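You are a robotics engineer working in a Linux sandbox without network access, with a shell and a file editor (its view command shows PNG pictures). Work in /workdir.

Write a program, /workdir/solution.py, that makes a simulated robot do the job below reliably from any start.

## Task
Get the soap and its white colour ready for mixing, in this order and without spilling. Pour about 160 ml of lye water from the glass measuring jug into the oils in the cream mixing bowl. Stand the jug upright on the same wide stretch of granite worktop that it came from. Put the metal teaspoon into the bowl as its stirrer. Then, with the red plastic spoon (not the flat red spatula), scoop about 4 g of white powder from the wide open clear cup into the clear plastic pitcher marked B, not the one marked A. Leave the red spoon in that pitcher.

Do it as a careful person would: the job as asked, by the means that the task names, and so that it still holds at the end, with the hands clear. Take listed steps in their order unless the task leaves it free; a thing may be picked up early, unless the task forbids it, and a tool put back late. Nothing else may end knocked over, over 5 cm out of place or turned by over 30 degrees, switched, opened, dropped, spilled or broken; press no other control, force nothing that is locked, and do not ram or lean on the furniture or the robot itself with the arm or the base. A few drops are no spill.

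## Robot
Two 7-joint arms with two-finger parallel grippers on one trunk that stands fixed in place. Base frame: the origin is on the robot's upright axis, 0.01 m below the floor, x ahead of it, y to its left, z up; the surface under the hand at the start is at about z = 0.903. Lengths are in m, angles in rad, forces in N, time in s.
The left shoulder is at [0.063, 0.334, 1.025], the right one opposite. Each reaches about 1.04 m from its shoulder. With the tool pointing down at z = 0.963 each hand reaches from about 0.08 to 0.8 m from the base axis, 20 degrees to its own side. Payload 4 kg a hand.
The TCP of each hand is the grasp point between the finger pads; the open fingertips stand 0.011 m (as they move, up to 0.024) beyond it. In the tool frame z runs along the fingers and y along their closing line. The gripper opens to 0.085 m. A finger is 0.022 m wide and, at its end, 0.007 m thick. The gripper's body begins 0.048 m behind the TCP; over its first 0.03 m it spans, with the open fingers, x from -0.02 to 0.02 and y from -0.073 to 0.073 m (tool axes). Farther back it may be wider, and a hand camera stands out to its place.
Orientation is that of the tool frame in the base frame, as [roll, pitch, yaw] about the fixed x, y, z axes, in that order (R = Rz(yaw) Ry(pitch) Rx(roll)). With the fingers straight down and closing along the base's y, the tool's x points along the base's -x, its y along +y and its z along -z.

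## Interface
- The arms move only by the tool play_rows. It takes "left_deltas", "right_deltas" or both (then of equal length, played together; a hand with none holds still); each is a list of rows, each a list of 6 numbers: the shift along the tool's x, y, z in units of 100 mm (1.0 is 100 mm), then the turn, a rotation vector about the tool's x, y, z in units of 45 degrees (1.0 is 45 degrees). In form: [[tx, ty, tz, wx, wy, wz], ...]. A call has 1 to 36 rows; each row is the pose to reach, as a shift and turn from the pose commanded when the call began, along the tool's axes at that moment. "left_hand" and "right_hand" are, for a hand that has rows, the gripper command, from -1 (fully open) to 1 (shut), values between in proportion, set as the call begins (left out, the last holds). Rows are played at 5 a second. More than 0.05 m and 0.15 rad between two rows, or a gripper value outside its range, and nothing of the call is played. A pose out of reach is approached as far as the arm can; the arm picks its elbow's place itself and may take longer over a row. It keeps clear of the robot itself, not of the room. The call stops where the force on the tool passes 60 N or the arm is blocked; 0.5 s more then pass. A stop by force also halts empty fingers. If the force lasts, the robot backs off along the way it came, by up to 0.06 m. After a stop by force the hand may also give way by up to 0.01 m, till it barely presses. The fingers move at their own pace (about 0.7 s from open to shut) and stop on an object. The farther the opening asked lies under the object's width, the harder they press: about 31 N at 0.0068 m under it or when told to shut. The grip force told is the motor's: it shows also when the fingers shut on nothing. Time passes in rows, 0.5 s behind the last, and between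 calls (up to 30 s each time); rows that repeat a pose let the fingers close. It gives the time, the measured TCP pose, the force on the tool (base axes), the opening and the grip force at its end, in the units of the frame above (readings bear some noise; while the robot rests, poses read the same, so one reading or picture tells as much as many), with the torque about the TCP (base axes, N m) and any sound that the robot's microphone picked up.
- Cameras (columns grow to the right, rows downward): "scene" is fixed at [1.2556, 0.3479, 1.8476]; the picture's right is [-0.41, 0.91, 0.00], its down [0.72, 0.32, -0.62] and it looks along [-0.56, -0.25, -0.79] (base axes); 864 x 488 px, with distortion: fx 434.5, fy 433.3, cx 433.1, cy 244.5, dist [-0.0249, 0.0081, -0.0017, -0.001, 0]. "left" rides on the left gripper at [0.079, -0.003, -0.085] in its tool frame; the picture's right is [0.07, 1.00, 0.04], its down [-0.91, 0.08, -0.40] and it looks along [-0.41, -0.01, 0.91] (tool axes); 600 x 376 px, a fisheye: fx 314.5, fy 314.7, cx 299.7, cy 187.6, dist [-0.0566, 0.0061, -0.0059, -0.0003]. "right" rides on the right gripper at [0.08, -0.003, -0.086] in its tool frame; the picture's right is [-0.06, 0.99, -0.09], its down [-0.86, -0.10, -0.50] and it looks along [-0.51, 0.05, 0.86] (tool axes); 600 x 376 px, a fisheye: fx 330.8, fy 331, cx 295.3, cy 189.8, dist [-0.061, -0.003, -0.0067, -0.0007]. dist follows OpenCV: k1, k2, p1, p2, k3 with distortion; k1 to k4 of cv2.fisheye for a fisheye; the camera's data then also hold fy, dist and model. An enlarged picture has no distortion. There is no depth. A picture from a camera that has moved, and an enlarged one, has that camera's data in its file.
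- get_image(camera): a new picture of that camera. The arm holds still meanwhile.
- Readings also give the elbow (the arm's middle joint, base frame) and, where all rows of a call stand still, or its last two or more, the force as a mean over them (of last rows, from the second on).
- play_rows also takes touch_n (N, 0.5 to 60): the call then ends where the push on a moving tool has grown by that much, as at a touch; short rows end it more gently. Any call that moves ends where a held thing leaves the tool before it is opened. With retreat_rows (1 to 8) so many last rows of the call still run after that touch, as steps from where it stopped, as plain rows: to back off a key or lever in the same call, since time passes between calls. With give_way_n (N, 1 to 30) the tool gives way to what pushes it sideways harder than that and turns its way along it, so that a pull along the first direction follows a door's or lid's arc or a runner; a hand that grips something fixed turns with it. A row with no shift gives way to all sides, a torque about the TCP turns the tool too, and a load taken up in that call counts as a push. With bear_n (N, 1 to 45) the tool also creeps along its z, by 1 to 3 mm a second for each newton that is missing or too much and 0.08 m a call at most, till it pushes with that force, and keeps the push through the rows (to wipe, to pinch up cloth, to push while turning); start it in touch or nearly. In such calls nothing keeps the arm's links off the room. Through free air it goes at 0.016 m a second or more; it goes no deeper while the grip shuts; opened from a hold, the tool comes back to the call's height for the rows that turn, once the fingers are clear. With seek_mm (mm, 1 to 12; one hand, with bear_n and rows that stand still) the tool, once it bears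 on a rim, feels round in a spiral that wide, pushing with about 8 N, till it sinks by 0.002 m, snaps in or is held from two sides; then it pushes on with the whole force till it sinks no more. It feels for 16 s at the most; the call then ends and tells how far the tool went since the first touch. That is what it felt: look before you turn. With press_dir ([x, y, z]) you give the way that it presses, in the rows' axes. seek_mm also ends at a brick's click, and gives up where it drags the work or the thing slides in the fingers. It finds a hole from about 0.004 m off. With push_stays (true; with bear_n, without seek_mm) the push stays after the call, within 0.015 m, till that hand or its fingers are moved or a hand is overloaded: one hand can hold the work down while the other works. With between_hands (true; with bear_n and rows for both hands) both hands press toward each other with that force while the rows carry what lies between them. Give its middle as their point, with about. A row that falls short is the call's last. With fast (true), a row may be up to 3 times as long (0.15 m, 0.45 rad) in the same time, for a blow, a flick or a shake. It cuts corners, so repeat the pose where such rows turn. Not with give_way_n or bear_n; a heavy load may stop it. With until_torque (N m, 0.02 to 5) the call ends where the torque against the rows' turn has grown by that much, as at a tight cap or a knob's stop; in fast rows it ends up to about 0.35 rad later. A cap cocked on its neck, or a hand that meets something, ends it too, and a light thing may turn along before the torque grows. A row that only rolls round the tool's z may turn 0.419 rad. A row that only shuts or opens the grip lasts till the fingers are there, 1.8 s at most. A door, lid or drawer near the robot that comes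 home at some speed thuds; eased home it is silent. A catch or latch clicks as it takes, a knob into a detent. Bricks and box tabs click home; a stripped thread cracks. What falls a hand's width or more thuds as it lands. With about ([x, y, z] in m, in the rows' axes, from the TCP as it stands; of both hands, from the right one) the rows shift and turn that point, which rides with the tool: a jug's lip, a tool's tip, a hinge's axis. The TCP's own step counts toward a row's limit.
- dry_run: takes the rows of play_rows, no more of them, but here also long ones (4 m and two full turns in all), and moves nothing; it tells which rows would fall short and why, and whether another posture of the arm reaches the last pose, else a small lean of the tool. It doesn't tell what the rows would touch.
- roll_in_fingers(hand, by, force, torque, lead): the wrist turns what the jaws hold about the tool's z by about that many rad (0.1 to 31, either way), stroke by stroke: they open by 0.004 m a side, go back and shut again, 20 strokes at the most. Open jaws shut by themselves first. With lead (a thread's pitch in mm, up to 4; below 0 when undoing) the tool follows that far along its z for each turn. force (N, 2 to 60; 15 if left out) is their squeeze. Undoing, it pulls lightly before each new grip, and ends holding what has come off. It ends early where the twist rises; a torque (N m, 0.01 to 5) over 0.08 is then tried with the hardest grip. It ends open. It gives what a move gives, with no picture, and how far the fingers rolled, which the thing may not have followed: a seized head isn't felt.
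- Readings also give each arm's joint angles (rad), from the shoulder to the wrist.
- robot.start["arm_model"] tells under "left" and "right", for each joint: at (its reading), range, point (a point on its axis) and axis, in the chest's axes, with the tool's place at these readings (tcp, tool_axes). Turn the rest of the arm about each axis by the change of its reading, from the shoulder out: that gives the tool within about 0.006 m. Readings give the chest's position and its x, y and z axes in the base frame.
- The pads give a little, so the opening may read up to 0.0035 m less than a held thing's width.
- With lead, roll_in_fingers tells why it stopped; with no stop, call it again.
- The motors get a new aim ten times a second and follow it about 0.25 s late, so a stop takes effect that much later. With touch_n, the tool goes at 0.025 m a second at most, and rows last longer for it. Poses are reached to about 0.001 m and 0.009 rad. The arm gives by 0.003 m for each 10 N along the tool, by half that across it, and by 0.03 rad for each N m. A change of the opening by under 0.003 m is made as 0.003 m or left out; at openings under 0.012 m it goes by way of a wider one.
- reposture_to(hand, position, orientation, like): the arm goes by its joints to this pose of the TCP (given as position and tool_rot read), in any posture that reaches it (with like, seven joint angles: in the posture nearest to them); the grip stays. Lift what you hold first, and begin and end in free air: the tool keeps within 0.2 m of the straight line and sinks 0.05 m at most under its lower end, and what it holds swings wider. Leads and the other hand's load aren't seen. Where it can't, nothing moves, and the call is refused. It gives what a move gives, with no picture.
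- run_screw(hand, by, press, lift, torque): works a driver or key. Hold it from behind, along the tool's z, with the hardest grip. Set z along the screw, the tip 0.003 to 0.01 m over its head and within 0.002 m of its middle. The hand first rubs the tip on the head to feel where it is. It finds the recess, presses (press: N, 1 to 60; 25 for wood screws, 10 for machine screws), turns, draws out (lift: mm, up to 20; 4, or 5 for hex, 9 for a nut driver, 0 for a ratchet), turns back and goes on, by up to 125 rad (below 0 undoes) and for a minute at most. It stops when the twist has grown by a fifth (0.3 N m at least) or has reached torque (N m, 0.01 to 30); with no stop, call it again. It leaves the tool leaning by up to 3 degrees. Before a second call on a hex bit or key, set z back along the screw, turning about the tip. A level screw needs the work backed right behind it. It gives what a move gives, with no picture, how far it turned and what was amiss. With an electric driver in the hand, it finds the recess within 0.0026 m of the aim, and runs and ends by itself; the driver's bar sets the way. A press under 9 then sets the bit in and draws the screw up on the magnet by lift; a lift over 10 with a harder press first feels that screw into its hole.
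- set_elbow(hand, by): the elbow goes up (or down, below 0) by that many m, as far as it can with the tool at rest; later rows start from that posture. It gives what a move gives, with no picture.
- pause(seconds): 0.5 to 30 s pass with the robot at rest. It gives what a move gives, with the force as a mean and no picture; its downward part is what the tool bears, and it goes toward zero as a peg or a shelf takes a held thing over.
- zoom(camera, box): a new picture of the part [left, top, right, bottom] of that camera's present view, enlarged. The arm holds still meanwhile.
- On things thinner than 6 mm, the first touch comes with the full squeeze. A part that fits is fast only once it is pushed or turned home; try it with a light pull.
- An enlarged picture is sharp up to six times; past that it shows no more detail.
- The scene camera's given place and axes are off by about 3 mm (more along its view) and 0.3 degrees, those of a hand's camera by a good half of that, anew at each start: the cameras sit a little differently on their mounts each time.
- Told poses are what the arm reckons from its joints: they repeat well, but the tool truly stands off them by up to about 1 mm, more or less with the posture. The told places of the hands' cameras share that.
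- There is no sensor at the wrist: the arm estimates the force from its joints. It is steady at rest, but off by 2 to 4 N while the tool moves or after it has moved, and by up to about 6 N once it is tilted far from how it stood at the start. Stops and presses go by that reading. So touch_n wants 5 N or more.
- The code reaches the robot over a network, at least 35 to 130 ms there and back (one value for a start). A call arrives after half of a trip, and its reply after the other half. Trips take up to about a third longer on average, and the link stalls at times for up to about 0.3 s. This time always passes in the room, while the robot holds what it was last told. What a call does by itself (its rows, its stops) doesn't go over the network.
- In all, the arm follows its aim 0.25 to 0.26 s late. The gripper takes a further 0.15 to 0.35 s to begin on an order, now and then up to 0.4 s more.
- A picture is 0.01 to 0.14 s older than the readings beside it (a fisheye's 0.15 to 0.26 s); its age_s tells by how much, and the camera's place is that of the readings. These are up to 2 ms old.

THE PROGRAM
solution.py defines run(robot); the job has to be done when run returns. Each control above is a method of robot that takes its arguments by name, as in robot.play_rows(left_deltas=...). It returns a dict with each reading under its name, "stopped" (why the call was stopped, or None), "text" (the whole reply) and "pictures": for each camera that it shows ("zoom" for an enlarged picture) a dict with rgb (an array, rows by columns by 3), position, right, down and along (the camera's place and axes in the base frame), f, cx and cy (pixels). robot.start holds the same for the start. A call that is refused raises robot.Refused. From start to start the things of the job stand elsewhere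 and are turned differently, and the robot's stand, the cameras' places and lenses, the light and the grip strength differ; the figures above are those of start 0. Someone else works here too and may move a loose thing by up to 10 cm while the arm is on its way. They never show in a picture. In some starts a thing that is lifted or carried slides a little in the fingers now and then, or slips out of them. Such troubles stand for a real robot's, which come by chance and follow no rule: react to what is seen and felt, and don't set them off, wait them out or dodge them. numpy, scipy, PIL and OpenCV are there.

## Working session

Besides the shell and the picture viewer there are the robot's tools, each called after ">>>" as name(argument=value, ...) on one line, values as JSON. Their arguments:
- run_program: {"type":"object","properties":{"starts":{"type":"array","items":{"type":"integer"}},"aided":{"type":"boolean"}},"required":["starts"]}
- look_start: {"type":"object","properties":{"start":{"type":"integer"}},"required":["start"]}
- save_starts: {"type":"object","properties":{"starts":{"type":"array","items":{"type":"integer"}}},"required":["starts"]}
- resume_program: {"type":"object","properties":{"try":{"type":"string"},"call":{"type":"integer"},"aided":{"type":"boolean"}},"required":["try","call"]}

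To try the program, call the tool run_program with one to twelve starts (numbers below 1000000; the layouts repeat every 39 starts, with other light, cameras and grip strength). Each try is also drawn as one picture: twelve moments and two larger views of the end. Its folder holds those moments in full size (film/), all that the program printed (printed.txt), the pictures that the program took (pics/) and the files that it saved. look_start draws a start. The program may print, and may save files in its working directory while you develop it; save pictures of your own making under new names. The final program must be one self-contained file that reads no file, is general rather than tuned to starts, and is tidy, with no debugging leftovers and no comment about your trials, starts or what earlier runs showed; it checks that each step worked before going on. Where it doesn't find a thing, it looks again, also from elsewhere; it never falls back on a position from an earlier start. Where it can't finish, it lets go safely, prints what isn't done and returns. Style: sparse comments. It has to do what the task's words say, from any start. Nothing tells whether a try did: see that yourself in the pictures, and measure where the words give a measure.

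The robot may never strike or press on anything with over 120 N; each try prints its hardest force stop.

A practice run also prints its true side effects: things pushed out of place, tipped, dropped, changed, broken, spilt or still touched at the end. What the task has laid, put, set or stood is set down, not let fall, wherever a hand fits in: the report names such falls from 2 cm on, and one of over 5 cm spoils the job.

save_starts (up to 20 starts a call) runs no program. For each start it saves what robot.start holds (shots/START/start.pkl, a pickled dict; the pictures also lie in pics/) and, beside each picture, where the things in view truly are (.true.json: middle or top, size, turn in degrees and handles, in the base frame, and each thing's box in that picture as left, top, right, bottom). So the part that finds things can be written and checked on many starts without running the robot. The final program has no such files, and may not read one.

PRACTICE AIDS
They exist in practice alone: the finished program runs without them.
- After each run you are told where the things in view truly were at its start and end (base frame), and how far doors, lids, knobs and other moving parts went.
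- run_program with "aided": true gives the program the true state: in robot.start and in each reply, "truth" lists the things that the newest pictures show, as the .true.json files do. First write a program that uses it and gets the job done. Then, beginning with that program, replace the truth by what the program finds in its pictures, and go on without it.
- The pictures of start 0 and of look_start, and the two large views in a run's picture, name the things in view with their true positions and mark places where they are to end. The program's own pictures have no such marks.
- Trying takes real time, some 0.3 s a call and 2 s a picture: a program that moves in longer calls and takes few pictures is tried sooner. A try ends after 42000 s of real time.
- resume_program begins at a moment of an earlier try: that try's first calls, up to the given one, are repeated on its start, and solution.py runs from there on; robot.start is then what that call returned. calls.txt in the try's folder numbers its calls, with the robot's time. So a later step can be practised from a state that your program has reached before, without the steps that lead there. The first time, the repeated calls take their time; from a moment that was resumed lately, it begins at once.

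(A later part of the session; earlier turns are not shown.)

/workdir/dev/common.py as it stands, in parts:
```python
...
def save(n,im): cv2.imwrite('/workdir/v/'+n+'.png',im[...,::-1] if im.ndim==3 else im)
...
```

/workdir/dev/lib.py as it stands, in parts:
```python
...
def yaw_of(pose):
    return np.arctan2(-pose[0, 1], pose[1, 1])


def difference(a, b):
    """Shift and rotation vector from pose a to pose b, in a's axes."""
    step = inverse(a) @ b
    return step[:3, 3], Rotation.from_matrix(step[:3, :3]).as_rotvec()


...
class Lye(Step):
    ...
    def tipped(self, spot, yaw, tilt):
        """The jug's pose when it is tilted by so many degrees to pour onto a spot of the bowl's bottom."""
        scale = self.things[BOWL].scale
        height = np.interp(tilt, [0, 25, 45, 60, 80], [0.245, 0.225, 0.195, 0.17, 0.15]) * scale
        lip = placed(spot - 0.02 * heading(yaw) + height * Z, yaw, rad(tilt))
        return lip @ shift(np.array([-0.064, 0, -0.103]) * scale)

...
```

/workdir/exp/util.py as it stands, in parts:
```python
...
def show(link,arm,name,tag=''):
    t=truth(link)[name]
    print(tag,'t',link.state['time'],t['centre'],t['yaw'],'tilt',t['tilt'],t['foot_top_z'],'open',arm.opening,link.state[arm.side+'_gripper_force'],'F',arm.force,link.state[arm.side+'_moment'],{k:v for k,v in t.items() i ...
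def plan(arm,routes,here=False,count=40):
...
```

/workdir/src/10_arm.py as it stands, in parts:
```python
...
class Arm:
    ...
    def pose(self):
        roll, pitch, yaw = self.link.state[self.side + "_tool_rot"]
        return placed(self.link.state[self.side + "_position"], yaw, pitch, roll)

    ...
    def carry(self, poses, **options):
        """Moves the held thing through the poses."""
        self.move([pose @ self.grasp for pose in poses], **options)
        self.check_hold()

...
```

```bash
cd /workdir && cat src/11_sight.py
```

```text
# ---------------------------------------------------------------- looking

# For the left hand: where its camera is, where it looks and which way it sits on the hand. The last is the resting place.
STATIONS = [((0.30, 0.10), (0.33, 0.10), -100), ((0.50, 0.08), (0.55, 0.40), -100), ((0.62, 0.12), (0.66, 0.10), -60),
            ((0.58, 0.44), (0.56, 0.24), -20), ((0.40, 0.66), (0.46, 0.40), 80), ((0.27, 0.42), (0.31, 0.27), 0)]


class Sight:
    """Finds the things and keeps the world up to date."""

    def __init__(self, link):
        self.link, self.world, self.things = link, link.world, link.world.things
        self.rests, self.doubted = {}, {}

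    def outlooks(self, arms, eyes, target, dip=0.0):
        """Plans that point a hand's camera at the target; dip lifts the target clear of the fingers in the picture."""
        return [Plan(arm=arm, route=[facing(eye, target) @ turn(roll * Z) @ turn(-dip * X) @ inverse(arm.camera)])
                for arm in arms for eye in eyes for roll in rad(np.arange(0, 360, 30))]

    def station(self, arm, eye, target, side):
        eyes = [np.r_[eye, z] * arm.mirror for z in (1.38, 1.42)]
        plans = self.outlooks([arm], eyes, np.r_[target, 0.9] * arm.mirror)
        for plan in plans:
            plan.weight = np.exp(4 * plan.route[0][:3, 0] @ (heading(rad(side)) * arm.mirror) - 5 * plan.route[0][2, 3])
        begin(choose(self.world, "look over the worktop", lambda: ranked(plans)))

    def rest(self, *arms):
        for arm in arms or self.link.arms:
            if np.abs(arm.joints - self.rests.get(arm, 9)).max() > 0.05:
                self.station(arm, *STATIONS[-1])
                self.rests[arm] = arm.joints

    def sweep(self):
        """Views of the whole worktop from the fixed camera and from both hands."""
        link = self.link
        self.rest()
        views = [link.view("scene")]
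        corners = views[0].project(np.array(list(itertools.product((0.12, 0.88), (-0.58, 0.48), (0.9, 1.03)))))
        low, high = np.clip([corners.min(axis=0), corners.max(axis=0)], 0, views[0].whole.size)
        size = views[0].whole.size * 0.0008 * views[0].whole.focal / np.linalg.norm(views[0].eye - (0.45, 0, 0.9))
        counts = np.ceil((high - low - size) / (0.97 * size)).astype(int).clip(0) + 1
        for corner in itertools.product(*map(np.linspace, low, high - size, counts)):
            link.zoom(views[0], np.r_[corner, corner + size])
        for arm in link.arms:
            for station in STATIONS:
                self.station(arm, *station)
                views.append(link.view(arm.side))
                for box in ((30, 0, 310, 280), (290, 0, 570, 280)):
                    link.zoom(views[-1], box)
            self.rests[arm] = arm.joints
        return views

    def search(self, shape, views, area=AREA):
        others = [thing for thing in self.things.values() if thing.shape in (BOWL, CUP) and thing.shape is not shape]
        if not shape.wall:
            views = [view.without(others) for view in views]
        found = shape.find(views, self.world.top, self.things[BOWL].scale, area)
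        return [thing for thing in found if all(np.linalg.norm(thing.foot - other.foot) > 0.05 for other in
                                                self.things.values() if other.shape.wall and other.shape is not shape)]

    def survey(self, spoons):
        """Finds the worktop, the vessels, the given spoons and everything that stands in the way."""
        views = self.sweep()
        bowls = BOWL.find(views, calibrate(views), 1.0, loose=True)
        if not bowls:
            raise Trouble("the mixing bowl was not found")
        self.things.clear()
        self.things[BOWL], self.world.top = bowls[0], bowls[0].foot[2]
        for shape in (PITCHER, JUG, CUP, *(shape for shape in spoons if shape is SPOON)):
            found = [thing for thing in self.search(shape, views) if shape is not PITCHER or letter_on(thing, views) == "B"]
            if found:
                self.things[shape] = found[0]
        self.world.furnish(carve(views, self.world.top, self.things.values()))
        if TEASPOON in spoons:
            self.sort_out(self.search(TEASPOON, views))

    def sort_out(self, teaspoons):
        """Shiny metal is easily mistaken, so whatever may be the teaspoon is looked at closely."""
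        for thing in teaspoons:
            thing.score += 2 * np.minimum(self.world.clearance(thing.hull() + 0.05 * Z, 0), 0.03).mean()
        best = 0.15
        for thing in sorted(teaspoons, key=lambda thing: -thing.score):
            for seen in self.search(TEASPOON, self.circle(thing.middle), around(thing.foot, 0.17))[:1]:
                if seen.score > best:
                    self.things[TEASPOON], best = seen, seen.score
            if best > 0.27:
                return

    def close_up(self, camera, point, half):
        view = self.link.view(camera)
        pixels = half * view.whole.focal[0] / np.linalg.norm(point - view.eye)
        if pixels < 200:
            self.link.zoom(view, np.concatenate(around(view.project(point), pixels)))
        return view

    def glance(self, point, half):
        """Views of a point from all cameras as they stand."""
        return [self.close_up(camera, point, half) for camera in ("left", "right", "scene")]

    def circle(self, point):
        """Views of a point from the fixed camera, and from three sides by a free hand."""
        self.rest()
        views = [self.close_up("scene", point, 0.2)]
        arm = min(self.link.arms, key=lambda arm: (bool(arm.thing), np.linalg.norm(arm.chain.shoulder - point)))
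        if arm.opening < 0.08:
            arm.grip(0.085)
        home = np.arctan2(*(arm.chain.shoulder - point)[1::-1])
        for sector in (-110, 0, 110):
            eyes = [np.r_[point[:2], self.world.top + z] + 0.16 * heading(home + rad(sector + angle))
                    for angle in (-25, 0, 25) for z in (0.38, 0.45)]
            for plan in ranked(self.outlooks([arm], eyes, point, 0.15))[:1]:
                begin(plan)
                views.append(self.close_up(arm.side, point, 0.17))
        return views

    def locate(self, shape):
        """Looks closely where a thing last was; gives the thing as it stands now, and the views."""
        if shape in self.things:
            for _ in range(3):
                last = self.things[shape]
                views = self.circle(last.middle)
                found = self.search(shape, views, around(last.foot, shape.reach + 0.15))
                if not found:
                    break
                self.things[shape] = found[0]
                if np.linalg.norm(found[0].foot - last.foot) < 0.03:
                    return found[0], views
        raise Lost(f"the {shape.name} was not found")

    def confirm(self, shape, views=None):
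        """Checks that a thing hasn't been moved. A doubt that a closer look has already cleared isn't raised again."""
        thing = self.things[shape]
        found = self.search(shape, views or self.glance(thing.middle, shape.reach + 0.04), around(thing.foot, shape.reach + 0.04))
        for other in found[:1] + self.doubted.get(shape, []):
            if thing.same(other):
                return other if other in found else thing
        self.doubted[shape] = [thing]
        raise Trouble(f"the {shape.name} seems to have been moved")
```

```bash
cd /workdir && cat src/12_job.py
```

```text
# ---------------------------------------------------------------- the steps

class Step:
    """A part of the job. After trouble its attempt can be made again, and goes on from where it got to."""

    spoons = ()

    def __init__(self, sight):
        self.sight, self.link, self.world, self.things = sight, sight.link, sight.world, sight.things

    @property
    def holder(self):
        return next((arm for arm in self.link.arms if arm.thing), None)

    def regard(self, arm, shape, views):
        """Corrects the arm's grasp by how the thing is seen to sit in the fingers."""
        seen = shape.in_hand(views, arm.held, arm.pose)
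        if seen.score > 0.7 * shape.least:
            arm.grasp = inverse(seen.pose) @ arm.pose

    def picks(self, spoon, spots, pitch, arms):
        """Plans to take a lying spoon at one of the spots on its handle, with the fingertips just over the worktop."""
        plans = []
        for spot, side, lean, roll in itertools.product(spots, (1, -1), (0, 10, -10, 22, -22), (0, 8, -8, 15, -15)):
            tips = pinch((spot, 0, 0.001 + 0.011 * abs(np.cos(rad(pitch + lean)))), rad(pitch + lean), side)
            grasp = tips @ shift(-0.0237 * Z)
            tool = shift(0.016 * abs(rad(roll)) * Z) @ turn(rad(roll) * X) @ grasp
            weight = 0.95 ** abs(lean) * 0.9 ** abs(roll) * (1 - 10 * abs(spot - spots[0]))
            plans += [Plan(arm=arm, grasp=grasp, tool=tool, weight=weight,
                           route=[shift(z * Z) @ spoon.pose @ tool for z in (0.08, 0.01)]) for arm in arms]
        return ranked(plans, steps=3, opening=0.018, trust=4)

    def pick(self, plan, shape):
        arm = plan.arm
        arm.grip(0.018)
        begin(plan)
        arm.move([shift(0.02 * Z) @ plan.route[-1]], step=0.015)
        spoon = self.sight.confirm(shape)
        goal = spoon.pose @ plan.tool
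        arm.move([shift(z * Z) @ goal for z in (0.02, 0.007)], step=0.005, touch_n=12)
        touched = arm.follow([shift(-0.007 * Z) @ goal], step=0.001, touch_n=5)
        rise = arm.pose[2, 3] + 0.0007 - 0.005 * abs(goal[2, 1]) - goal[2, 3]
        arm.move([shift(np.clip(rise if touched else 0, -0.003, 0.002) * Z) @ goal])
        arm.take(spoon, plan.grasp)
        arm.move([shift(0.08 * Z) @ goal], step=0.012, ease=True)
        arm.check_hold()


class Lye(Step):
    goal = "pour 160 ml of lye water into the bowl and stand the jug back"
    spoons = (TEASPOON, SPOON)
    AMOUNT = 160

    def __init__(self, sight):
        super().__init__(sight)
        self.at_first, self.last_tilt = None, None

    @staticmethod
    def tilt_for(jug, kept):
        """The tilt in degrees at which the jug keeps so many millilitres."""
        return np.interp(kept / jug.scale ** 3, [0, 38, 59, 82, 110, 142, 177, 215, 300, 430],
                         [85, 69, 66, 63, 60, 57, 54, 51, 45, 36])

    def tipped(self, spot, yaw, tilt):
        """The jug's pose when it is tilted by so many degrees to pour onto a spot of the bowl's bottom."""
        scale = self.things[BOWL].scale
        height = np.interp(tilt, [0, 25, 45, 60, 80], [0.245, 0.225, 0.195, 0.17, 0.15]) * scale
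        lip = placed(spot - 0.02 * heading(yaw) + height * Z, yaw, rad(tilt))
        return lip @ shift(np.array([-0.064, 0, -0.103]) * scale)

    def ways(self, arm, jug):
        """Ways for the jug to the bowl. For a bowl far off it goes more tilted, and pours on the near side."""
        bowl = self.things[BOWL].foot
        for swing, (lift, tilt, nearer, weight) in itertools.product(
                rad(np.arange(-270, 271, 15)), [(0.14, 18, 0, 1), (0.14, 30, 0.035, 0.4), (0.29, 18, 0, 0.2)]):
            yaw, raised = yaw_of(jug.pose) + swing, shift(lift * Z) @ jug.pose
            spot = bowl + nearer * unit((arm.chain.shoulder - bowl) * (1, 1, 0))
            over = self.tipped(spot, yaw, tilt)
            middle = [placed(raised[:3, 3] + share * (over - raised)[:3, 3] * (1, 1, lift < 0.2), yaw - (1 - share) * swing,
                             rad(tilt) * min(1, 1.5 * share)) for share in (0.25, 0.5, 0.75)]
            yield Plan(arm=arm, spot=spot, yaw=yaw, tilt=tilt, way=[raised, *middle, over], weight=weight * (1 - 0.07 * abs(swing)))

    def plans(self, jug, tilt):
        ways = [way for arm in self.link.arms if np.linalg.norm(arm.chain.shoulder - jug.foot) < 0.7
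                for way in self.ways(arm, jug)]
        plans = []
        for wall, side, lean in itertools.product((1, -1), (-1, 1), (0, -15, 15, -30)):
            # The fingers pinch the middle of a flat of the wall, a little behind its side.
            spot = np.array([0, wall * 0.054, 0.088]) * jug.scale
            grasp = turn(wall * rad(10.5) * Z) @ turn(-wall * rad(8) * X, spot) @ pinch(spot, rad(90 + lean), side)
            for plan in map(copy.copy, ways):
                poses = [jug.pose, *plan.way] + [self.tipped(plan.spot, plan.yaw, angle) for angle in (40, tilt + 5)]
                plan.route = [jug.pose @ grasp @ shift(-0.07 * Z)] + [pose @ grasp for pose in poses]
                plan.grasp, plan.load, plan.weight = grasp, jug.load(grasp), plan.weight * 0.985 ** abs(lean)
                plans.append(plan)
        return ranked(plans, opening=0.036, skip=(JUG,), trust=4)

    def attempt(self):
        for _ in range(4):
            jug, views = self.sight.locate(JUG)
            kept = lye_in(jug, views)
            self.at_first = self.at_first or kept
            if self.at_first - kept > 0.92 * self.AMOUNT:
                print(f"Poured about {self.at_first - kept:.0f} ml.")
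                return
            tilt = self.tilt_for(jug, self.at_first - self.AMOUNT)
            if self.last_tilt:
                tilt += np.clip(self.last_tilt - self.tilt_for(jug, kept), 0, 5)
            self.sight.locate(BOWL)
            self.sight.rest()
            self.pour(choose(self.world, "pour from the jug", lambda: self.plans(jug, tilt)), jug, tilt)
        raise Trouble("too little lye water came out")

    def pour(self, plan, jug, tilt):
        arm = plan.arm
        arm.grip(0.036)
        begin(plan)
        arm.move([plan.route[1] @ shift(-0.045 * Z)])
        self.sight.confirm(JUG)
        arm.move([plan.route[1]], step=0.005, touch_n=10)
        arm.take(jug, plan.grasp)
        try:
            arm.carry(plan.way[:1], step=0.012, ease=True)
            self.regard(arm, JUG, self.sight.glance(arm.held.middle, 0.13))
            arm.carry(plan.way, step=0.02, swing=0.1, ease=True)
            views = self.sight.glance(self.things[BOWL].middle, 0.22)
            self.regard(arm, JUG, views)
            self.sight.confirm(BOWL, views)
            self.tip(plan, (plan.tilt, 31, 38), 0.05)
            self.tip(plan, np.linspace(40, tilt, 4), 0.025)
            self.link.call("pause", seconds=2.0)
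            self.last_tilt = tilt
            self.tip(plan, (45, 31, plan.tilt), 0.1)
            self.link.call("pause", seconds=1.5)
        finally:
            arm.check_hold()
            if arm.thing:
                self.stand(arm, plan.way, jug)

    def tip(self, plan, tilts, swing):
        plan.arm.carry([self.tipped(plan.spot, plan.yaw, tilt) for tilt in tilts], step=0.02, swing=swing, ease=True)

    def stand(self, arm, way, jug):
        """Takes the jug back the way it came, and lowers it till the worktop bears it."""
        reached = np.argmin([np.dot(distance(arm.held.pose, pose), (1, 0.2)) for pose in way])
        arm.carry(way[reached::-1], step=0.025, swing=0.12, ease=True)
        arm.carry([shift(0.04 * Z) @ jug.pose], step=0.015, ease=True)
        self.regard(arm, JUG, self.sight.glance(arm.held.middle, 0.13))
        arm.carry([shift(0.025 * Z) @ jug.pose], step=0.01, swing=0.05)
        arm.follow([shift(-0.012 * Z) @ jug.pose @ arm.grasp], step=0.0015, touch_n=7)
        arm.release(0.036, 0.07)


class Stirrer(Step):
    goal = "put the teaspoon into the bowl"
    spoons = (TEASPOON, SPOON)

    def puts(self, arm, spoon, grasp):
        """Plans to lean the teaspoon against the bowl's wall, with its tip on the bottom."""
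        bowl, plans = self.things[BOWL], []
        pitch = np.arcsin(0.07 / (0.068 - apply(grasp, 0.024 * Z)[0]))  # keeps the fingertips dry
        ahead = (0.1365 * np.cos(pitch) + 0.0095 * np.sin(pitch) - 0.0985) * bowl.scale
        for yaw in rad(np.arange(0, 360, 20)):
            tip = placed(bowl.foot + ahead * heading(yaw) + 0.007 * Z, yaw, pitch)
            tool = tip @ shift(np.array([-0.068, 0, -0.0095]) * spoon.scale) @ grasp
            inwards = 0.02 * heading(yaw)
            plans.append(Plan(arm=arm, load=spoon.load(grasp)[1:2],
                              route=[shift(0.16 * Z + inwards) @ tool, shift(0.03 * Z + inwards) @ tool, tool,
                                     tool @ shift(-0.08 * Z)]))
        return ranked(plans, steps=12, opening=0.022, trust=4)

    def fetches(self, spoon):
        picks = self.picks(spoon, (-0.03, -0.017, -0.042), 82, self.link.arms)
        return list(itertools.islice((plan for plan in picks if self.puts(plan.arm, spoon, plan.grasp)), 1))

    def attempt(self):
        self.sight.locate(BOWL)
        if not self.holder:
            spoon, _ = self.sight.locate(TEASPOON)
            self.sight.rest()
            self.pick(choose(self.world, "take the teaspoon", lambda: self.fetches(spoon)), TEASPOON)
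        arm = self.holder
        self.sight.rest(arm.other)
        plan = choose(self.world, "put the teaspoon into the bowl", lambda: self.puts(arm, arm.thing, arm.grasp))
        begin(plan)
        self.sight.confirm(BOWL)
        arm.move(plan.route[1:2], step=0.015)
        arm.check_hold()
        arm.follow(plan.route[2:3], step=0.004, touch_n=8)
        arm.release(0.022, 0.08)
        self.sight.circle(self.things[BOWL].point(0, 0, 0.06))


class Colour(Step):
    goal = "scoop 4 g of white powder into pitcher B and leave the red spoon in it"
    spoons = (SPOON,)
    AMOUNT = 4.0
    SHOWN = (20, 105, 20)

    def __init__(self, sight):
        super().__init__(sight)
        self.grams, self.deeper = 0.0, 0.0

    def at(self, vessel, yaw, ahead, z, pitch, roll=0):
        """The spoon's pose with its tip so many mm ahead of a vessel's axis and over the worktop."""
        vessel = self.things[vessel]
        tip = placed(vessel.foot + (ahead * heading(yaw) + z * Z) * vessel.scale / 1000, yaw, rad(pitch), rad(roll))
        return tip @ inverse(placed(np.array([0.0962, 0, 0.012]) * vessel.scale, pitch=rad(-2.5)))

    def end_grasp(self, side):
        """The tool in line with the spoon, with the pads on the flats of the handle's end."""
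        return pinch((0.0085 - 0.0965 * self.things[CUP].scale, 0, 0.002), rad(-2.5), 1) @ turn(side * rad(90) * Z)

    def stroke(self, yaw, depth):
        """The spoon's way through the powder, from skimming it (depth 0) to sweeping the cup's bottom (1)."""
        skim = np.array([(0, 45, 62), (15, 16, 62), (22, 18, 56), (26, 26, 50)])
        sweep = np.array([(-10, 45, 68), (-5, 7, 68), (16, 9, 56), (26, 17, 50)])
        keys = [(0, 105, 45), *(skim + depth * (sweep - skim)), (27, 40, 39), (27, 62, 25), self.SHOWN]
        return [self.at(CUP, yaw, *key) for key in keys]

    def crossing(self, yaw, swing, height):
        """The spoon's way from over the cup to over the pitcher."""
        first, last = self.at(CUP, yaw, 20, height, 25), self.at(PITCHER, yaw + swing, 15, height, 25)
        cup, pitcher = self.things[CUP].foot, self.things[PITCHER].foot
        middle = [shift(share * (pitcher - cup)) @ turn(share * swing * Z, cup) @ first for share in (0.25, 0.5, 0.75)]
        return [first, *middle, last, self.at(PITCHER, yaw + swing, 15, 165, 30)]

    def emptying(self, yaw, roll):
        return [self.at(PITCHER, yaw, 20, 110, 38, angle) for angle in (0, roll / 2, roll)]

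    def rounds(self, arm, grasp):
        """Plans for a scoop, the way to the pitcher and the turn that empties the spoon there."""
        def rated(plans, steps):
            for plan in plans:
                plan.arm, plan.grasp, plan.load = arm, grasp, self.things[SPOON].load(grasp)
                plan.route = [pose @ grasp for pose in plan.poses]
            return ranked(plans, steps=steps, opening=0.004, skip=(CUP,), trust=4)

        yaws = rad(np.arange(0, 360, 12))
        scoops = rated([Plan(yaw=yaw, poses=self.stroke(yaw, 1)) for yaw in yaws], 8)
        turns = rated([Plan(yaw=yaw, roll=roll, poses=self.emptying(yaw, roll)) for yaw in yaws for roll in (120, -120)], 6)
        plans = []
        for scoop, over, height in itertools.product(scoops[:12], turns[:20], (190, 310)):
            swing = wrap(over.yaw - scoop.yaw)
            way = self.crossing(scoop.yaw, swing, height)
            plans.append(Plan(yaw=scoop.yaw, roll=over.roll, way=way, turn=over.poses, weight=(1 - 0.1 * abs(swing)) * 190 / height,
                              poses=scoop.poses[-1:] + scoop.poses + way + over.poses))
        return rated(plans, 36)

    def fetches(self, spoon):
        plans = []
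        for giver in self.link.arms:
            for pick in self.picks(spoon, (0.005, 0.035, -0.025), 90, [giver])[:1]:
                plans += [Plan(pick=pick, side=side, merit=pick.merit * plan.merit) for side in (1, -1)
                          for plan in self.rounds(giver.other, self.end_grasp(side))[:1]]
        return sorted(plans, key=lambda plan: -plan.merit)

    def hand_over(self, giver):
        """Passes the spoon to the other hand, which takes it by its end."""
        taker = giver.other
        grasp = choose(self.world, "scoop", lambda: sorted(
            (plan for side in (1, -1) for plan in self.rounds(taker, self.end_grasp(side))), key=lambda plan: -plan.merit)).grasp
        places = [placed(np.array([x, y, self.world.top + z]) * giver.mirror, rad(yaw) * giver.mirror[1], rad(pitch))
                  for x, y, z, yaw, pitch in itertools.product((0.33, 0.43), (0.02, 0.14), (0.2, 0.32), (60, 80, 100), (15, 35))]

        def takes(place, depths):
            return Plan(arm=taker, place=place, route=[place @ grasp @ shift(z * Z) for z in depths])

        def offers():
            reached = ranked([takes(place, (-0.07, 0.02, -0.12)) for place in places], steps=4, opening=0.03, alone=True)
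            return ranked([Plan(arm=giver, weight=plan.merit, route=[plan.place @ giver.grasp @ shift(z * Z) for z in (0, -0.06)])
                           for plan in reached], steps=2)

        begin(choose(self.world, "offer the red spoon", offers))
        taker.grip(0.03)
        begin(choose(self.world, "take over the red spoon", lambda: ranked([takes(giver.held.pose, (-0.07, -0.02, -0.12))], steps=4)))
        self.regard(giver, HELD_SPOON, self.sight.glance(giver.held.middle, 0.14))
        taker.move(takes(giver.held.pose, (-0.06, 0)).route, step=0.015, ease=True)
        taker.take(giver.thing, grasp)
        giver.release(0.03, 0.06)
        taker.carry([taker.held.pose @ shift(-0.12 * X)])

    def watch(self, arm):
        """Views of the spoon's bowl: by the hand that holds it, from straight above by the other, and the fixed one."""
        spoon, watcher = arm.held, arm.other
        target = spoon.point(0.076, 0, 0.009)
        if watcher.opening < 0.08:
            watcher.grip(0.085)
        plans = []
        for lean, away in itertools.product([(0, 0), (0.2, 0), (0, 0.2), (0, -0.2), (0, 0.5), (0, -0.5)], (0.3, 0.38)):
            eye = target + away * spoon.pose[:3, :3] @ unit((*lean, 1))
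            plans += [Plan(**vars(plan), weight=0.02 ** np.hypot(*lean)) for plan in self.sight.outlooks([watcher], [eye], target, 0.15)]
        begin(choose(self.world, "look at the red spoon", lambda: ranked(plans)))
        views = [self.sight.close_up(camera, target, half) for camera, half in ((arm.side, 0.05), (watcher.side, 0.09), ("scene", 0.14))]
        self.sight.rest(watcher)
        return views

    def spoonful(self, arm):
        plan = choose(self.world, "scoop", lambda: self.rounds(arm, arm.grasp))
        begin(plan)
        self.regard(arm, HELD_SPOON, self.watch(arm))
        wanted = self.AMOUNT - self.grams
        stroke = self.stroke(plan.yaw, np.clip((wanted - 1) / 3 + self.deeper, -0.3, 1.1))
        arm.carry(stroke[-1:])
        empty = self.sight.close_up(arm.side, arm.held.point(0.076, 0, 0.009), 0.05)
        arm.carry(stroke[:1])
        self.sight.confirm(CUP)
        arm.carry(stroke[1:2], step=0.02)
        arm.carry(stroke[2:], step=0.008, swing=0.04, ease=True)
        heap = powder_on(arm.held, empty, *self.watch(arm)[:2])
        self.deeper = np.clip(self.deeper + 0.25 * (min(wanted, 3) - heap), -0.5, 1)
        if heap > wanted + 0.6:
            arm.carry([self.at(CUP, plan.yaw, 12, 55, 50, roll) for roll in (0, plan.roll / 2, plan.roll, plan.roll / 2, 0)] + stroke[:1])
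        elif heap > 0.2:
            arm.carry(plan.way, step=0.025, swing=0.08, ease=True)
            self.sight.confirm(PITCHER)
            arm.carry(plan.turn, step=0.02, ease=True)
            self.grams += heap
            self.deeper += 0.12 * heap
            arm.carry(plan.turn[::-1] + plan.way[-1:])

    def leaves(self, arm):
        """Plans to lean the spoon against the pitcher's rim, with its tip in the far corner."""
        plans = []
        for yaw in rad(np.arange(0, 360, 12)):
            route = [self.at(PITCHER, yaw, *key) @ arm.grasp for key in ((20, 165, 45), (28, 60, 62), (34, 7, 58))]
            beside = abs(wrap(yaw + np.pi - yaw_of(self.things[PITCHER].pose))) > rad(50)
            plans.append(Plan(arm=arm, load=arm.load[:0], weight=1 if beside else 0.4, route=route + [route[-1] @ shift(-0.06 * Z)]))
        return ranked(plans, steps=12, opening=0.016, trust=4)

    def attempt(self):
        self.sight.locate(CUP)
        self.sight.locate(PITCHER)
        if not self.holder:
            spoon, _ = self.sight.locate(SPOON)
            self.sight.rest()
            self.pick(choose(self.world, "take the red spoon", lambda: self.fetches(spoon)).pick, SPOON)
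        self.sight.rest(self.holder.other)
        if self.holder.grasp[0, 2] < 0.7:
            self.hand_over(self.holder)
        arm = self.holder
        self.sight.rest(arm.other)
        for _ in range(8):
            if self.grams < self.AMOUNT - 0.5:
                self.spoonful(arm)
        if self.grams < self.AMOUNT - 1:
            raise Trouble("too little powder came up")
        plan = choose(self.world, "leave the red spoon in the pitcher", lambda: self.leaves(arm))
        begin(plan)
        self.sight.confirm(PITCHER)
        arm.move(plan.route[1:2], step=0.015, swing=0.06)
        arm.follow(plan.route[2:3], step=0.004, touch_n=6)
        arm.release(0.016, 0.06)
        print(f"Scooped about {self.grams:.1f} g.")
        self.sight.circle(self.things[PITCHER].point(0, 0, 0.08))


def carry_out(step, tries=6):
    """Attempts a step till it is done; tells whether it is."""
    lost = not step.things
    for _ in range(tries):
        try:
            for arm in step.link.arms:
                arm.withdraw()
            if lost:
                step.sight.survey(step.spoons)
                lost = False
            step.attempt()
            return True
        except Trouble as trouble:
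            print(f"Trouble: {trouble}.")
            lost = lost or isinstance(trouble, Lost)
    return False


def run(robot):
    sight = Sight(Link(robot))
    steps = [Lye(sight), Stirrer(sight), Colour(sight)]
    while steps and carry_out(steps[0]):
        steps.pop(0)
    sight.rest()
    for step in steps:
        print(f"Not done: {step.goal}.")
```

```bash
cd /workdir && cat build.py dev/logger.py dev/fake.py dev/data.py dev/carve.py dev/plantest.py dev/findtest.py dev/common.py dev/pics.py; ls exp
```

```text
import sys,glob
s=''.join(open(f).read() for f in sorted(glob.glob('/workdir/src/*.py')))
open('/workdir/dev/lib.py','w').write(s)
for f in sys.argv[1:]: s+='\n'+open(f).read()
if sys.argv[1:]: s+=open('/workdir/dev/logger.py').read()
open('/workdir/solution.py','w').write(s.rstrip()+'\n')

import pickle as _pickle, time as _time
class _Logged:
    def __init__(self, robot):
        self._r = robot; self.start = robot.start; self.Refused = robot.Refused
        self._f = open('log.pkl', 'wb'); self._n = 0; self._g = open('times.txt', 'w', buffering=1); self._t0 = _time.time(); self._g.write(_time.ctime() + '\n')
        self._put('start', {}, robot.start)
    def _put(self, name, kw, rep):
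        rep = dict(rep)
        rep['pictures'] = {c: {k: v for k, v in p.items() if k != 'rgb'} for c, p in rep.get('pictures', {}).items()}
        _pickle.dump((self._n, name, kw, rep), self._f); self._f.flush()
    def __getattr__(self, name):
        def f(**kw):
            t0 = _time.time()
            if t0 - self._t0 > globals().get('LIMIT', 1e9): raise SystemError('real time limit')
            try:
                rep = getattr(self._r, name)(**kw)
            except self.Refused as e:
                print('   [refused]', self._n, name, str(e)[:200]); raise
            self._n += 1
            self._g.write('%d %s real %.1f sim %s\n' % (self._n, name, _time.time() - t0, rep.get('time')))
            self._put(name, kw, rep)
            if rep.get('stopped'): print('   [stopped]', self._n, name, rep['stopped'][:150])
            return rep
        return f
_run = run
def run(robot):
    np.set_printoptions(precision=4, suppress=True, linewidth=160)
    global _R
    _R = _Logged(robot)
    import sys, traceback
    out = sys.stdout; sys.stdout = open('out.txt', 'w', buffering=1); t = _time.time()
    try: _run(_R)
    except Exception: traceback.print_exc(file=sys.stdout)
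    sys.stdout = out
    print('real %.0f s |' % (_time.time() - t), open('out.txt').read().strip().split('\n')[-1][:150])
# kinematic stand-in for the robot: catches crashes and unreachable rows offline
import sys;sys.path.insert(0,'/workdir/dev')
from common import *
import lib
from lib import *
class Fake:
    class Refused(Exception): pass
    def __init__(s,n):
        s.start,s.T=load_start(n);s.start['truth']=list(s.T.values());s.st=dict(s.start);s.n=0
        chest=frame(np.array(s.start["chest axes"]).T,s.start["chest position"])
        s.ch={h:Chain(s.start['arm_model'][h],chest) for h in ('left','right')};s.q={h:np.array(s.start[h+'_joint angles']) for h in s.ch}
    def put(s,h,q):
        s.q[h]=q;P=s.ch[h].forward(q[None])[0][0]
        s.st.update({h+'_position':P[:3,3],h+'_tool_rot':Rotation.from_matrix(P[:3,:3]).as_euler('xyz'),h+'_joint angles':q,'stopped':None});s.n+=1
    def play_rows(s,**k):
        for h in s.ch:
            if h+'_deltas' in k:
                P=s.ch[h].forward(s.q[h][None])[0][0];q=s.q[h][None];sl=9;er=0
                for r in k[h+'_deltas']:
                    q,e=s.ch[h].solve(q,(P@shift(np.array(r[:3])/10)@turn(np.array(r[3:])*np.pi/4))[None]);sl=min(sl,s.ch[h].slack(q)[0]);er=max(er,e[0])
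                if sl<0.05 or er>0.002: print('  !!',s.n,h,'slack',round(sl,2),'err',round(er,3),q[0])
                s.put(h,q[0])
                if h+'_hand' in k: s.st[h+'_opening']=max(0.005,(1-k[h+'_hand'])/2*0.085)
        return dict(s.st)
    def reposture_to(s,hand,like,**k): s.put(hand,np.array(like));return dict(s.st)
    def get_image(s,camera): return dict(s.st)
    def zoom(s,camera,box): return dict(s.st,pictures={'zoom':s.start['pictures'][camera]})
    def pause(s,seconds): return dict(s.st)
if __name__=='__main__':
    import runpy
    runpy.run_path('/workdir/solution.py')['_run'](Fake(int(sys.argv[1])))
import sys;sys.path.insert(0,'/workdir/dev')
from common import *
from lib import *
import time
SURV=sorted(glob.glob('/workdir/runs/014_*'))+sorted(glob.glob('/workdir/runs/013_*'))
class Replay:
    def __init__(s,start): s.start=start
def survey(run,upto=10**9):
    """link, views, truth of a logged run"""
    d,L=load_log(run)
    fs=[f for f in sorted(glob.glob(d+'/pics/*.png'),key=lambda f:int(os.path.basename(f).split('_')[0])) if '/000_' not in f]
    st=L[0][3];st['pictures']={c:load_pic(f'{d}/pics/000_{c}.png') for c in ('scene','left','right')}
    link=Link(Replay(st));T={};views=[link.view('scene',st['pictures']['scene'])];last={'scene':views[0]};views[0].n=0
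    for n,name,kw,r in L:
        if n>upto: break
        for t in r.get('truth',[]):
            if t['name']=='plastic pitcher' and t['centre'][1]>0.42: t['name']='pitcher A'
            T.setdefault(t['name'],t)
        if n==0: continue
        link.state.update({k:v for k,v in r.items() if k!='pictures'})
        if name=='get_image':
            c=kw['camera'];last[c]=link.view(c,load_pic(fs.pop(0)));views.append(last[c]);last[c].n=n;last[c].state=dict(link.state)
        elif name=='zoom': last[kw['camera']].add(Picture(load_pic(fs.pop(0))))
    return link,views,T
def up(im):
    im=np.asarray(im)
    return np.ascontiguousarray(np.clip(im,0,255).astype(np.uint8)[::-1,::-1])
def ready(run):
    link,V,T=survey(run);top,m,e=pickle.load(open('/workdir/cache/'+os.path.basename(run)+'.pkl','rb'))
    link.mounts.update(m);link.world.top=top
    for v,x in zip(V,e): v.error=x
    return link,V,T,top
def tpose(T,name,top,dx=0):
    t=T[name];return placed([*t['centre'][:2],top],rad(t['yaw']))@shift([dx,0,0])
NAMES=((BOWL,'mixing bowl',0),(JUG,'glass measuring jug',0.0254),(PITCHER,'plastic pitcher',0.0108),(CUP,'clear powder cup',0),(TEASPOON,'teaspoon',0),(SPOON,'plastic spoon',0))
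import sys;sys.path.insert(0,'/workdir/dev')
from data import *
from multiprocessing import Pool
cv2.setNumThreads(1)
def mosaic(V,top):
    g=ROOM;S=[v.sample(g.at(top+0.03),False) for v in V]
    W=np.array([(s[1]>0)*np.exp(-60*np.linalg.norm(g.xy-v.eye[:2],axis=2))*(1e-6 if v.camera=='scene' else 1) for s,v in zip(S,V)])
    return up((np.array([s[0] for s in S])*W[...,None]).sum(0)/(W.sum(0)[...,None]+1e-60))
def colour(H): return up(cv2.applyColorMap(np.uint8(H/0.26*255),cv2.COLORMAP_TURBO)[...,::-1])
def one(r):
    link,V,T,top=ready(r);W=link.world;s=T['mixing bowl']['size'][0]/0.235
    W.things={sh:Thing(sh,tpose(T,n,top,dx*s),s,1) for sh,n,dx in NAMES}
    W.heights=carve(V,top,W.things.values());np.save('/workdir/cache/h%d.npy'%(int(r.split('start')[1])%39),W.heights)
    return [cv2.resize(i,None,fx=0.6,fy=0.6,interpolation=cv2.INTER_AREA) for i in (mosaic(V,top),colour(W.heights))]
if __name__=='__main__':
    with Pool(2) as p: save('a',tile(sum(p.map(one,sys.argv[1:] or SURV),[]),6))
# offline planning on true layouts
import sys;sys.path.insert(0,'/workdir/dev')
from data import *
from fake import Fake
from multiprocessing import Pool
cv2.setNumThreads(1)
def setup(n):
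    f=Fake(n);link=Link(f);W=link.world;T={}
    for c in ['scene','left','right']:
        for t in json.load(open(f'/workdir/shots/{n}/pics/000_{c}.true.json'))['things']:
            if not (t['name']=='plastic pitcher' and t['centre'][1]>0.42): T.setdefault(t['name'],t)
    top=W.top=T['mixing bowl']['foot_top_z'][0];s=T['mixing bowl']['size'][0]/0.235
    W.things.update({sh:Thing(sh,tpose(T,nm,top,dx*s),s,1) for sh,nm,dx in NAMES if nm in T})
    if os.path.exists(f'/workdir/cache/h{n}.npy'): H=np.load(f'/workdir/cache/h{n}.npy');tag='*'
    else:
        H=np.zeros(ROOM.shape,np.float32);tag=' '
        if 'wooden soap mould' in T:
            p=apply(inverse(tpose(T,'wooden soap mould',top)),ROOM.at(top));H[(abs(p[...,0])<0.145)&(abs(p[...,1])<0.06)]=0.13
    W.furnish(H);S=Sight(link);S.rest();return S,tag
def one(n):
    S,tag=setup(n);W=S.world;out='%2d%s'%(n,tag);D=np.degrees
    def tr(f):
        t=time.time()
        try: r=f()
        except (Trouble,KeyError) as e: r='XXXX '+(str(e)[:40] if isinstance(e,Trouble) else 'unseen')
        return ' | %s%s %.0fs'%(r,'' if W.share==1 else ' SHARE%.1f'%W.share,time.time()-t)
    def a():
        p=choose(W,'pour',lambda:Lye(S).plans(W.things[JUG],59));g=inverse(W.things[JUG].pose)@p.route[1]
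        return '%s %.2f yaw%4.0f lean%3.0f cam%2.0f'%(p.arm.side[0],p.merit,D(wrap(p.yaw)),D(np.arcsin(g[0,2])),g[0,0])
    def b():
        st=Stirrer(S);p=choose(W,'tea',lambda:st.fetches(W.things[TEASPOON]));q=st.puts(p.arm,W.things[TEASPOON],p.grasp)[0]
        return '%s %.2f w%.2f put %.2f'%(p.arm.side[0],p.merit,p.weight,q.merit)
    def c():
        st=Colour(S);p=choose(W,'red',lambda:st.fetches(W.things[SPOON]));t=p.pick.arm.other;t.thing=W.things[SPOON];t.grasp=st.end_grasp(p.side);l=st.leaves(t)
        return '%s %.2f w%.2f round %.2f leave %.2f'%(p.pick.arm.side[0],p.pick.merit,p.pick.weight,p.merit/p.pick.merit,l[0].merit if l else -1)
    for k in sys.argv[1]: out+=tr({'a':a,'b':b,'c':c}[k])
    return out
if __name__=='__main__':
    with Pool(2) as p:
        for o in p.imap(one,[int(x) for x in sys.argv[2:]] or range(39)): print(o,flush=True)
import sys;sys.path.insert(0,'/workdir/dev')
from data import *
from multiprocessing import Pool
cv2.setNumThreads(1)
sel=sys.argv[1] if len(sys.argv)>1 else '012345'
def one(r):
    link,V,T,top=ready(r);s=T['mixing bowl']['size'][0]/0.235;out=r[-3:]
    for k in sel:
        sh,name,dx=NAMES[int(k)];t=time.time();sh.least=0
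        F=sh.find(V,top,1.0 if sh is BOWL else s,loose=sh is BOWL);P=tpose(T,name,top,dx*s)
        good=[f for f in F if np.linalg.norm(f.foot-P[:3,3])<0.015];bad=[f for f in F if np.linalg.norm(f.foot-P[:3,3])>0.015]
        if good:
            f=good[0];d=apply(inverse(P),f.foot)*1000
            out+=' | %.2f/%.2f %4.1f %4.1f'%(f.score,bad[0].score if bad else 0,d[0],d[1])
            out+=' z%4.1f s%4.1f'%(d[2],(f.scale-s)*100) if sh is BOWL else '' if sh is CUP else ' %4.1f°'%np.degrees(wrap(yaw_of(f.pose)-yaw_of(P)))
        else: out+=' | MISS %s'%name
        if r==SURV[0]: out+=' (%.1fs)'%(time.time()-t)
    return out
with Pool(2) as p:
    for o in p.imap(one,sys.argv[2:] or SURV): print(o)
import json,glob,sys,pickle,os
import numpy as np, cv2
np.set_printoptions(precision=4,suppress=True,linewidth=160)
def load_start(s):
    d=pickle.load(open(f'/workdir/shots/{s}/start.pkl','rb'))
    T={}
    for c in ['scene','left','right']:
        for t in json.load(open(f'/workdir/shots/{s}/pics/000_{c}.true.json'))['things']:
            T.setdefault(t['name'],t)
    return d,T
def project(p,X):
    X=np.asarray(X,float)
    R=np.array([p['right'],p['down'],p['along']])
    c=(X-np.array(p['position']))@R.T
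    f=p['f'];fy=p.get('fy',f);k=p.get('dist')
    if p.get('model')=='fisheye':
        r=np.hypot(c[...,0],c[...,1])+1e-12
        th=np.arctan2(r,c[...,2]);t2=th*th
        td=th*(1+t2*(k[0]+t2*(k[1]+t2*(k[2]+t2*k[3]))))
        td=np.where(th>1.35,10,td)
        x=c[...,0]/r*td;y=c[...,1]/r*td
    else:
        z=np.maximum(c[...,2],1e-4)
        x=c[...,0]/z;y=c[...,1]/z
        if k is not None:
            r2=np.minimum(x*x+y*y,3)
            s=1+r2*(k[0]+r2*(k[1]+r2*k[4]))
            x,y=x*s+2*k[2]*x*y+k[3]*(r2+2*x*x),y*s+k[2]*(r2+2*y*y)+2*k[3]*x*y
    return np.stack([f*x+p['cx'],fy*y+p['cy']],-1)
def ortho(p,z,x0,x1,y0,y1,res):
    xs=np.arange(x1,x0,-res);ys=np.arange(y1,y0,-res)
    X,Y=np.meshgrid(xs,ys,indexing='ij')
    uv=project(p,np.stack([X,Y,np.full_like(X,z)],-1)).astype(np.float32)
    return cv2.remap(p['rgb'],uv[...,0],uv[...,1],cv2.INTER_LINEAR)
def save(n,im): cv2.imwrite('/workdir/v/'+n+'.png',im[...,::-1] if im.ndim==3 else im)
def tile(ims,n):
    ims=list(ims)
    while len(ims)%n: ims.append(np.zeros_like(ims[0]))
    return np.vstack([np.hstack(ims[i:i+n]) for i in range(0,len(ims),n)])
def load_log(run):
    d=run if os.path.isdir(run) else glob.glob(f'/workdir/runs/{run}*')[0]
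    L=[]
    with open(d+'/log.pkl','rb') as f:
        while True:
            try: L.append(pickle.load(f))
            except EOFError: break
    return d,L
def load_pic(f):
    p=json.load(open(f[:-4]+'.json'));p['rgb']=cv2.imread(f)[...,::-1].copy();return p
def plane(p,o,u,v,ur,vr,res,grid=0.01):
    us=np.arange(ur[0],ur[1],res);vs=np.arange(vr[1],vr[0],-res)
    U,V=np.meshgrid(us,vs)
    uv=project(p,np.array(o)+U[...,None]*u+V[...,None]*v).astype(np.float32)
    im=cv2.remap(p['rgb'],uv[...,0],uv[...,1],cv2.INTER_CUBIC)
    if grid:
        for a in np.arange(np.ceil(ur[0]/grid),ur[1]/grid):
            x=int(round((a*grid-ur[0])/res))
            if a%2==0: cv2.putText(im,str(int(round(a*grid*1000))),(x-8,10),0,0.35,(255,255,0),1)
            for b in np.arange(np.ceil(vr[0]/grid),vr[1]/grid):
                y=int(round((vr[1]-b*grid)/res))
                cv2.circle(im,(x,y),1,(255,255,0) if a and b else (255,0,255),-1)
                if b%2==0: cv2.putText(im,str(int(round(b*grid*1000))),(0,y+4),0,0.35,(255,255,0),1)
    return im
def pad(ims):
    h=max(i.shape[0] for i in ims);w=max(i.shape[1] for i in ims)
    return [np.pad(i,((0,h-i.shape[0]),(0,w-i.shape[1]),(0,0))) for i in ims]
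import sys;sys.path.insert(0,'/workdir/dev')
from common import *
run=glob.glob(f'/workdir/runs/{sys.argv[1]}*')[0];a,b=map(int,sys.argv[2].split(':'));cols=int(sys.argv[3]);w=int(sys.argv[4]);pat=sys.argv[5] if len(sys.argv)>5 else ''
fs=[f for f in sorted(glob.glob(run+'/pics/*.png')) if a<=int(os.path.basename(f).split('_')[0])<=b and pat in f]
ims=[]
for f in fs:
    im=load_pic(f)['rgb'];s=w/max(im.shape[:2]);im=cv2.resize(im,None,fx=s,fy=s,interpolation=cv2.INTER_AREA)
    cv2.putText(im,os.path.basename(f)[:-4],(3,14),0,0.45,(255,255,0),1);ims.append(im)
save('a',tile(pad(ims),cols));print(len(fs))
e1.py
e2.py
e3.py
e4.py
e5.py
e6.py
e7.py
e8.py
e9.py
util.py
```

```bash
cd /workdir && export OPENBLAS_NUM_THREADS=1 && cat > exp/trace.py <<'EOF'

# dev tracing: prints what the steps see and decide
def _say(*a):
    print('  #%d t%.0f' % (_R._n, _R_state().get('time', 0)), *a)
_LINK = []
def _R_state():
    return _LINK[0].state if _LINK else {}
def _wrapm(owner, name, show):
    old = getattr(owner, name) if not isinstance(owner, dict) else owner[name]
    def new(*a, **k):
        import time as _t
        t0 = _t.process_time()
        r = old(*a, **k)
        try:
            s = show(r, *a, **k)
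        except Exception as e:
            s = 'show failed %r' % e
        if s is not None: _say(name, s, '(%.1fs)' % (_t.process_time() - t0))
        return r
    if isinstance(owner, dict): owner[name] = new
    else: setattr(owner, name, new)
def _th(t):
    return '%s %.4f %.4f %.4f yaw %.1f s %.3f score %.2f' % (t.shape.name, *t.foot, np.degrees(yaw_of(t.pose)), t.scale, t.score)
_wrapm(Link, '__init__', lambda r, s, robot: _LINK.append(s))
_wrapm(Sight, 'search', lambda r, s, shape, views, *a, **k: '%d views: ' % len(views) + (_th(r[0]) + ' next %s' % ['%.2f' % t.score for t in r[1:3]] if r else 'no ' + shape.name))
_wrapm(Shape, 'in_hand', lambda r, s, views, thing, tool, *a, **k: '%s score %.2f d %s mm w %s deg' % (s.name, r.score, np.round(difference(thing.pose, r.pose)[0] * 1000, 1), np.round(np.degrees(difference(thing.pose, r.pose)[1]), 1)))
_wrapm(globals(), 'choose', lambda r, w, aim, planner: '%s: merit %.2f share %.1f %s' % (aim, r.merit, w.share, getattr(getattr(r, 'arm', None), 'side', '')) if 'worktop' not in aim else None)
_wrapm(globals(), 'lye_in', lambda r, *a: '%.0f' % r)
_wrapm(globals(), 'powder_on', lambda r, *a, **k: '%.2f' % r)
_wrapm(Arm, 'take', lambda r, s, *a: '%s opening %.4f z %.4f' % (s.side, s.opening, s.pose[2, 3] - s.world.top))
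def _keep(r, s, *a, **k):
    np.save('heights%d.npy' % _R._n, np.uint8(s.world.heights * 200))
    return 'top %.4f' % s.world.top
_wrapm(Sight, 'survey', _keep)
EOF
cat > exp/dry.py <<'EOF'

# dev: goes through the pour without tilting
def _tip(self, plan, tilts, swing):
    plan.arm.carry([self.tipped(plan.spot, plan.yaw, min(plan.tilt, 18))])
Lye.tip = _tip
_pour = Lye.pour
def _pour_once(self, *a):
    _pour(self, *a); self.at_first += 160
Lye.pour = _pour_once
LIMIT = 2400
EOF
python3 build.py exp/trace.py exp/dry.py && time python3 dev/findtest.py
```

```text
t39 | 0.57/0.08 -0.9  0.1 z-0.1 s 0.0 (3.2s) | 1.22/0.62 -0.5 -0.2  1.3° (1.3s) | 1.52/0.70 -0.3 -0.6 -0.3° (1.3s) | 0.40/0.15  0.0  0.1 (1.4s) | 0.32/0.17 -0.6 -0.2  0.1° (2.9s) | 0.62/0.25 -0.4 -1.0  0.3° (1.9s)
t40 | 0.61/0.09  0.8 -0.3 z-0.2 s 0.0 | 1.43/0.21  0.2  0.5  0.2° | 1.55/0.20  0.6 -0.1 -0.4° | 0.54/0.14 -0.0 -0.8 | 0.35/0.15  0.4 -0.2 -0.5° | 0.70/0.17 -1.6 -0.3 -0.3°
t41 | 0.61/0.09 -0.1  0.9 z-0.4 s-0.1 | 1.16/0.61  1.2  0.1 -0.4° | 1.73/0.20  0.4 -0.2  0.1° | 0.50/0.29  0.5  0.4 | 0.30/0.19  1.9 -0.3 -0.2° | 0.74/0.26 -1.2 -0.9 -0.0°
t44 | 0.57/0.14 -0.5  0.9 z-0.1 s-0.1 | 1.48/0.50  0.2 -0.9  0.2° | 1.61/0.22 -0.4  0.2 -0.3° | 0.49/0.12  0.7 -0.3 | 0.34/0.14 -1.1  0.5 -0.3° | 0.71/0.17 -1.4 -0.6  0.3°
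t48 | 0.55/0.09  0.0 -0.4 z-0.6 s-0.1 | 1.23/0.21  0.6  0.3  1.1° | 1.45/0.22  0.8  0.5  0.3° | 0.48/0.22  0.5 -0.0 | 0.27/0.24  1.6  0.8 -2.0° | 0.58/0.15 -0.2 -1.0  0.1°
t50 | 0.57/0.10 -1.3  0.5 z-0.4 s-0.1 | 1.41/0.64 -0.2 -0.0  0.6° | 1.55/0.24 -0.1 -0.3 -0.5° | 0.41/0.12  0.5  0.7 | 0.32/0.17  0.9 -0.5  0.4° | 0.58/0.17 -0.1 -0.6  0.5°
t52 | 0.58/0.09 -0.8  0.0 z-0.6 s 0.0 | 1.45/0.50 -0.0 -0.1 -0.1° | 1.55/0.23 -0.3  0.0 -0.3° | 0.42/0.17 -0.1  0.3 | 0.39/0.19  0.6 -0.2  0.0° | 0.62/0.17 -0.6 -1.4  0.3°
t53 | 0.57/0.12  0.6  0.2 z-0.5 s 0.2 | 1.42/0.48  0.7 -0.2  0.7° | 1.75/0.22 -0.3 -0.1  1.1° | 0.49/0.12 -0.7  0.2 | 0.26/0.15  1.5 -0.0  1.0° | 0.72/0.18 -0.5 -0.1  0.0°
t56 | 0.46/0.07  0.7  0.6 z 0.2 s-0.0 | 1.24/0.30 -0.1 -0.2 -0.1° | 1.30/0.39  0.3 -0.4 -0.6° | 0.29/0.22  1.2  0.7 | 0.25/0.18 -2.5 -0.7  2.0° | 0.61/0.15 -1.3  0.5  0.3°
t58 | 0.58/0.11 -0.1 -0.3 z-0.2 s-0.1 | 1.45/0.19 -0.5 -0.1  0.1° | 1.27/0.22  0.3  0.1  0.1° | 0.51/0.14  0.1  0.3 | 0.18/0.17 -3.5  0.2  0.9° | 0.60/0.14 -1.6  0.2  0.1°
t59 | 0.57/0.13 -0.2  0.2 z-0.4 s-0.1 | 1.50/0.54  0.5 -0.0  0.0° | 1.69/0.19 -0.2  0.2  0.2° | 0.50/0.12 -0.8  0.4 | 0.35/0.16 -1.7 -0.6 -0.3° | 0.63/0.16 -0.3 -0.4  0.3°
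t63 | 0.60/0.09  0.8 -0.1 z-0.1 s-0.3 | 1.41/0.43 -0.1  0.2  0.7° | 1.52/0.33  0.8 -0.9  1.3° | 0.56/0.17 -1.2  0.0 | 0.31/0.17 -4.3 -0.7 -0.2° | 0.61/0.20 -1.2 -0.5 -0.3°
t16 | 0.56/0.10 -1.0 -0.6 z-0.5 s 0.1 | 0.90/0.39 -0.1  0.1  1.8° | 1.48/0.28  0.3 -1.1 -0.5° | 0.47/0.17  0.8  0.8 | 0.22/0.18 -3.0  0.8  0.6° | 0.53/0.17  0.7 -0.6 -1.1°
rt7 | 0.59/0.08  0.0 -0.9 z-0.3 s-0.2 | 1.35/0.25 -0.2  1.3  0.5° | 1.58/0.48 -0.3  0.4  0.3° | 0.49/0.13 -0.6 -0.4 | 0.32/0.18  1.4 -1.1 -0.1° | 0.64/0.16 -1.6  1.0  0.3°
real	1m30.207s
user	2m50.737s
sys	0m4.378s
```

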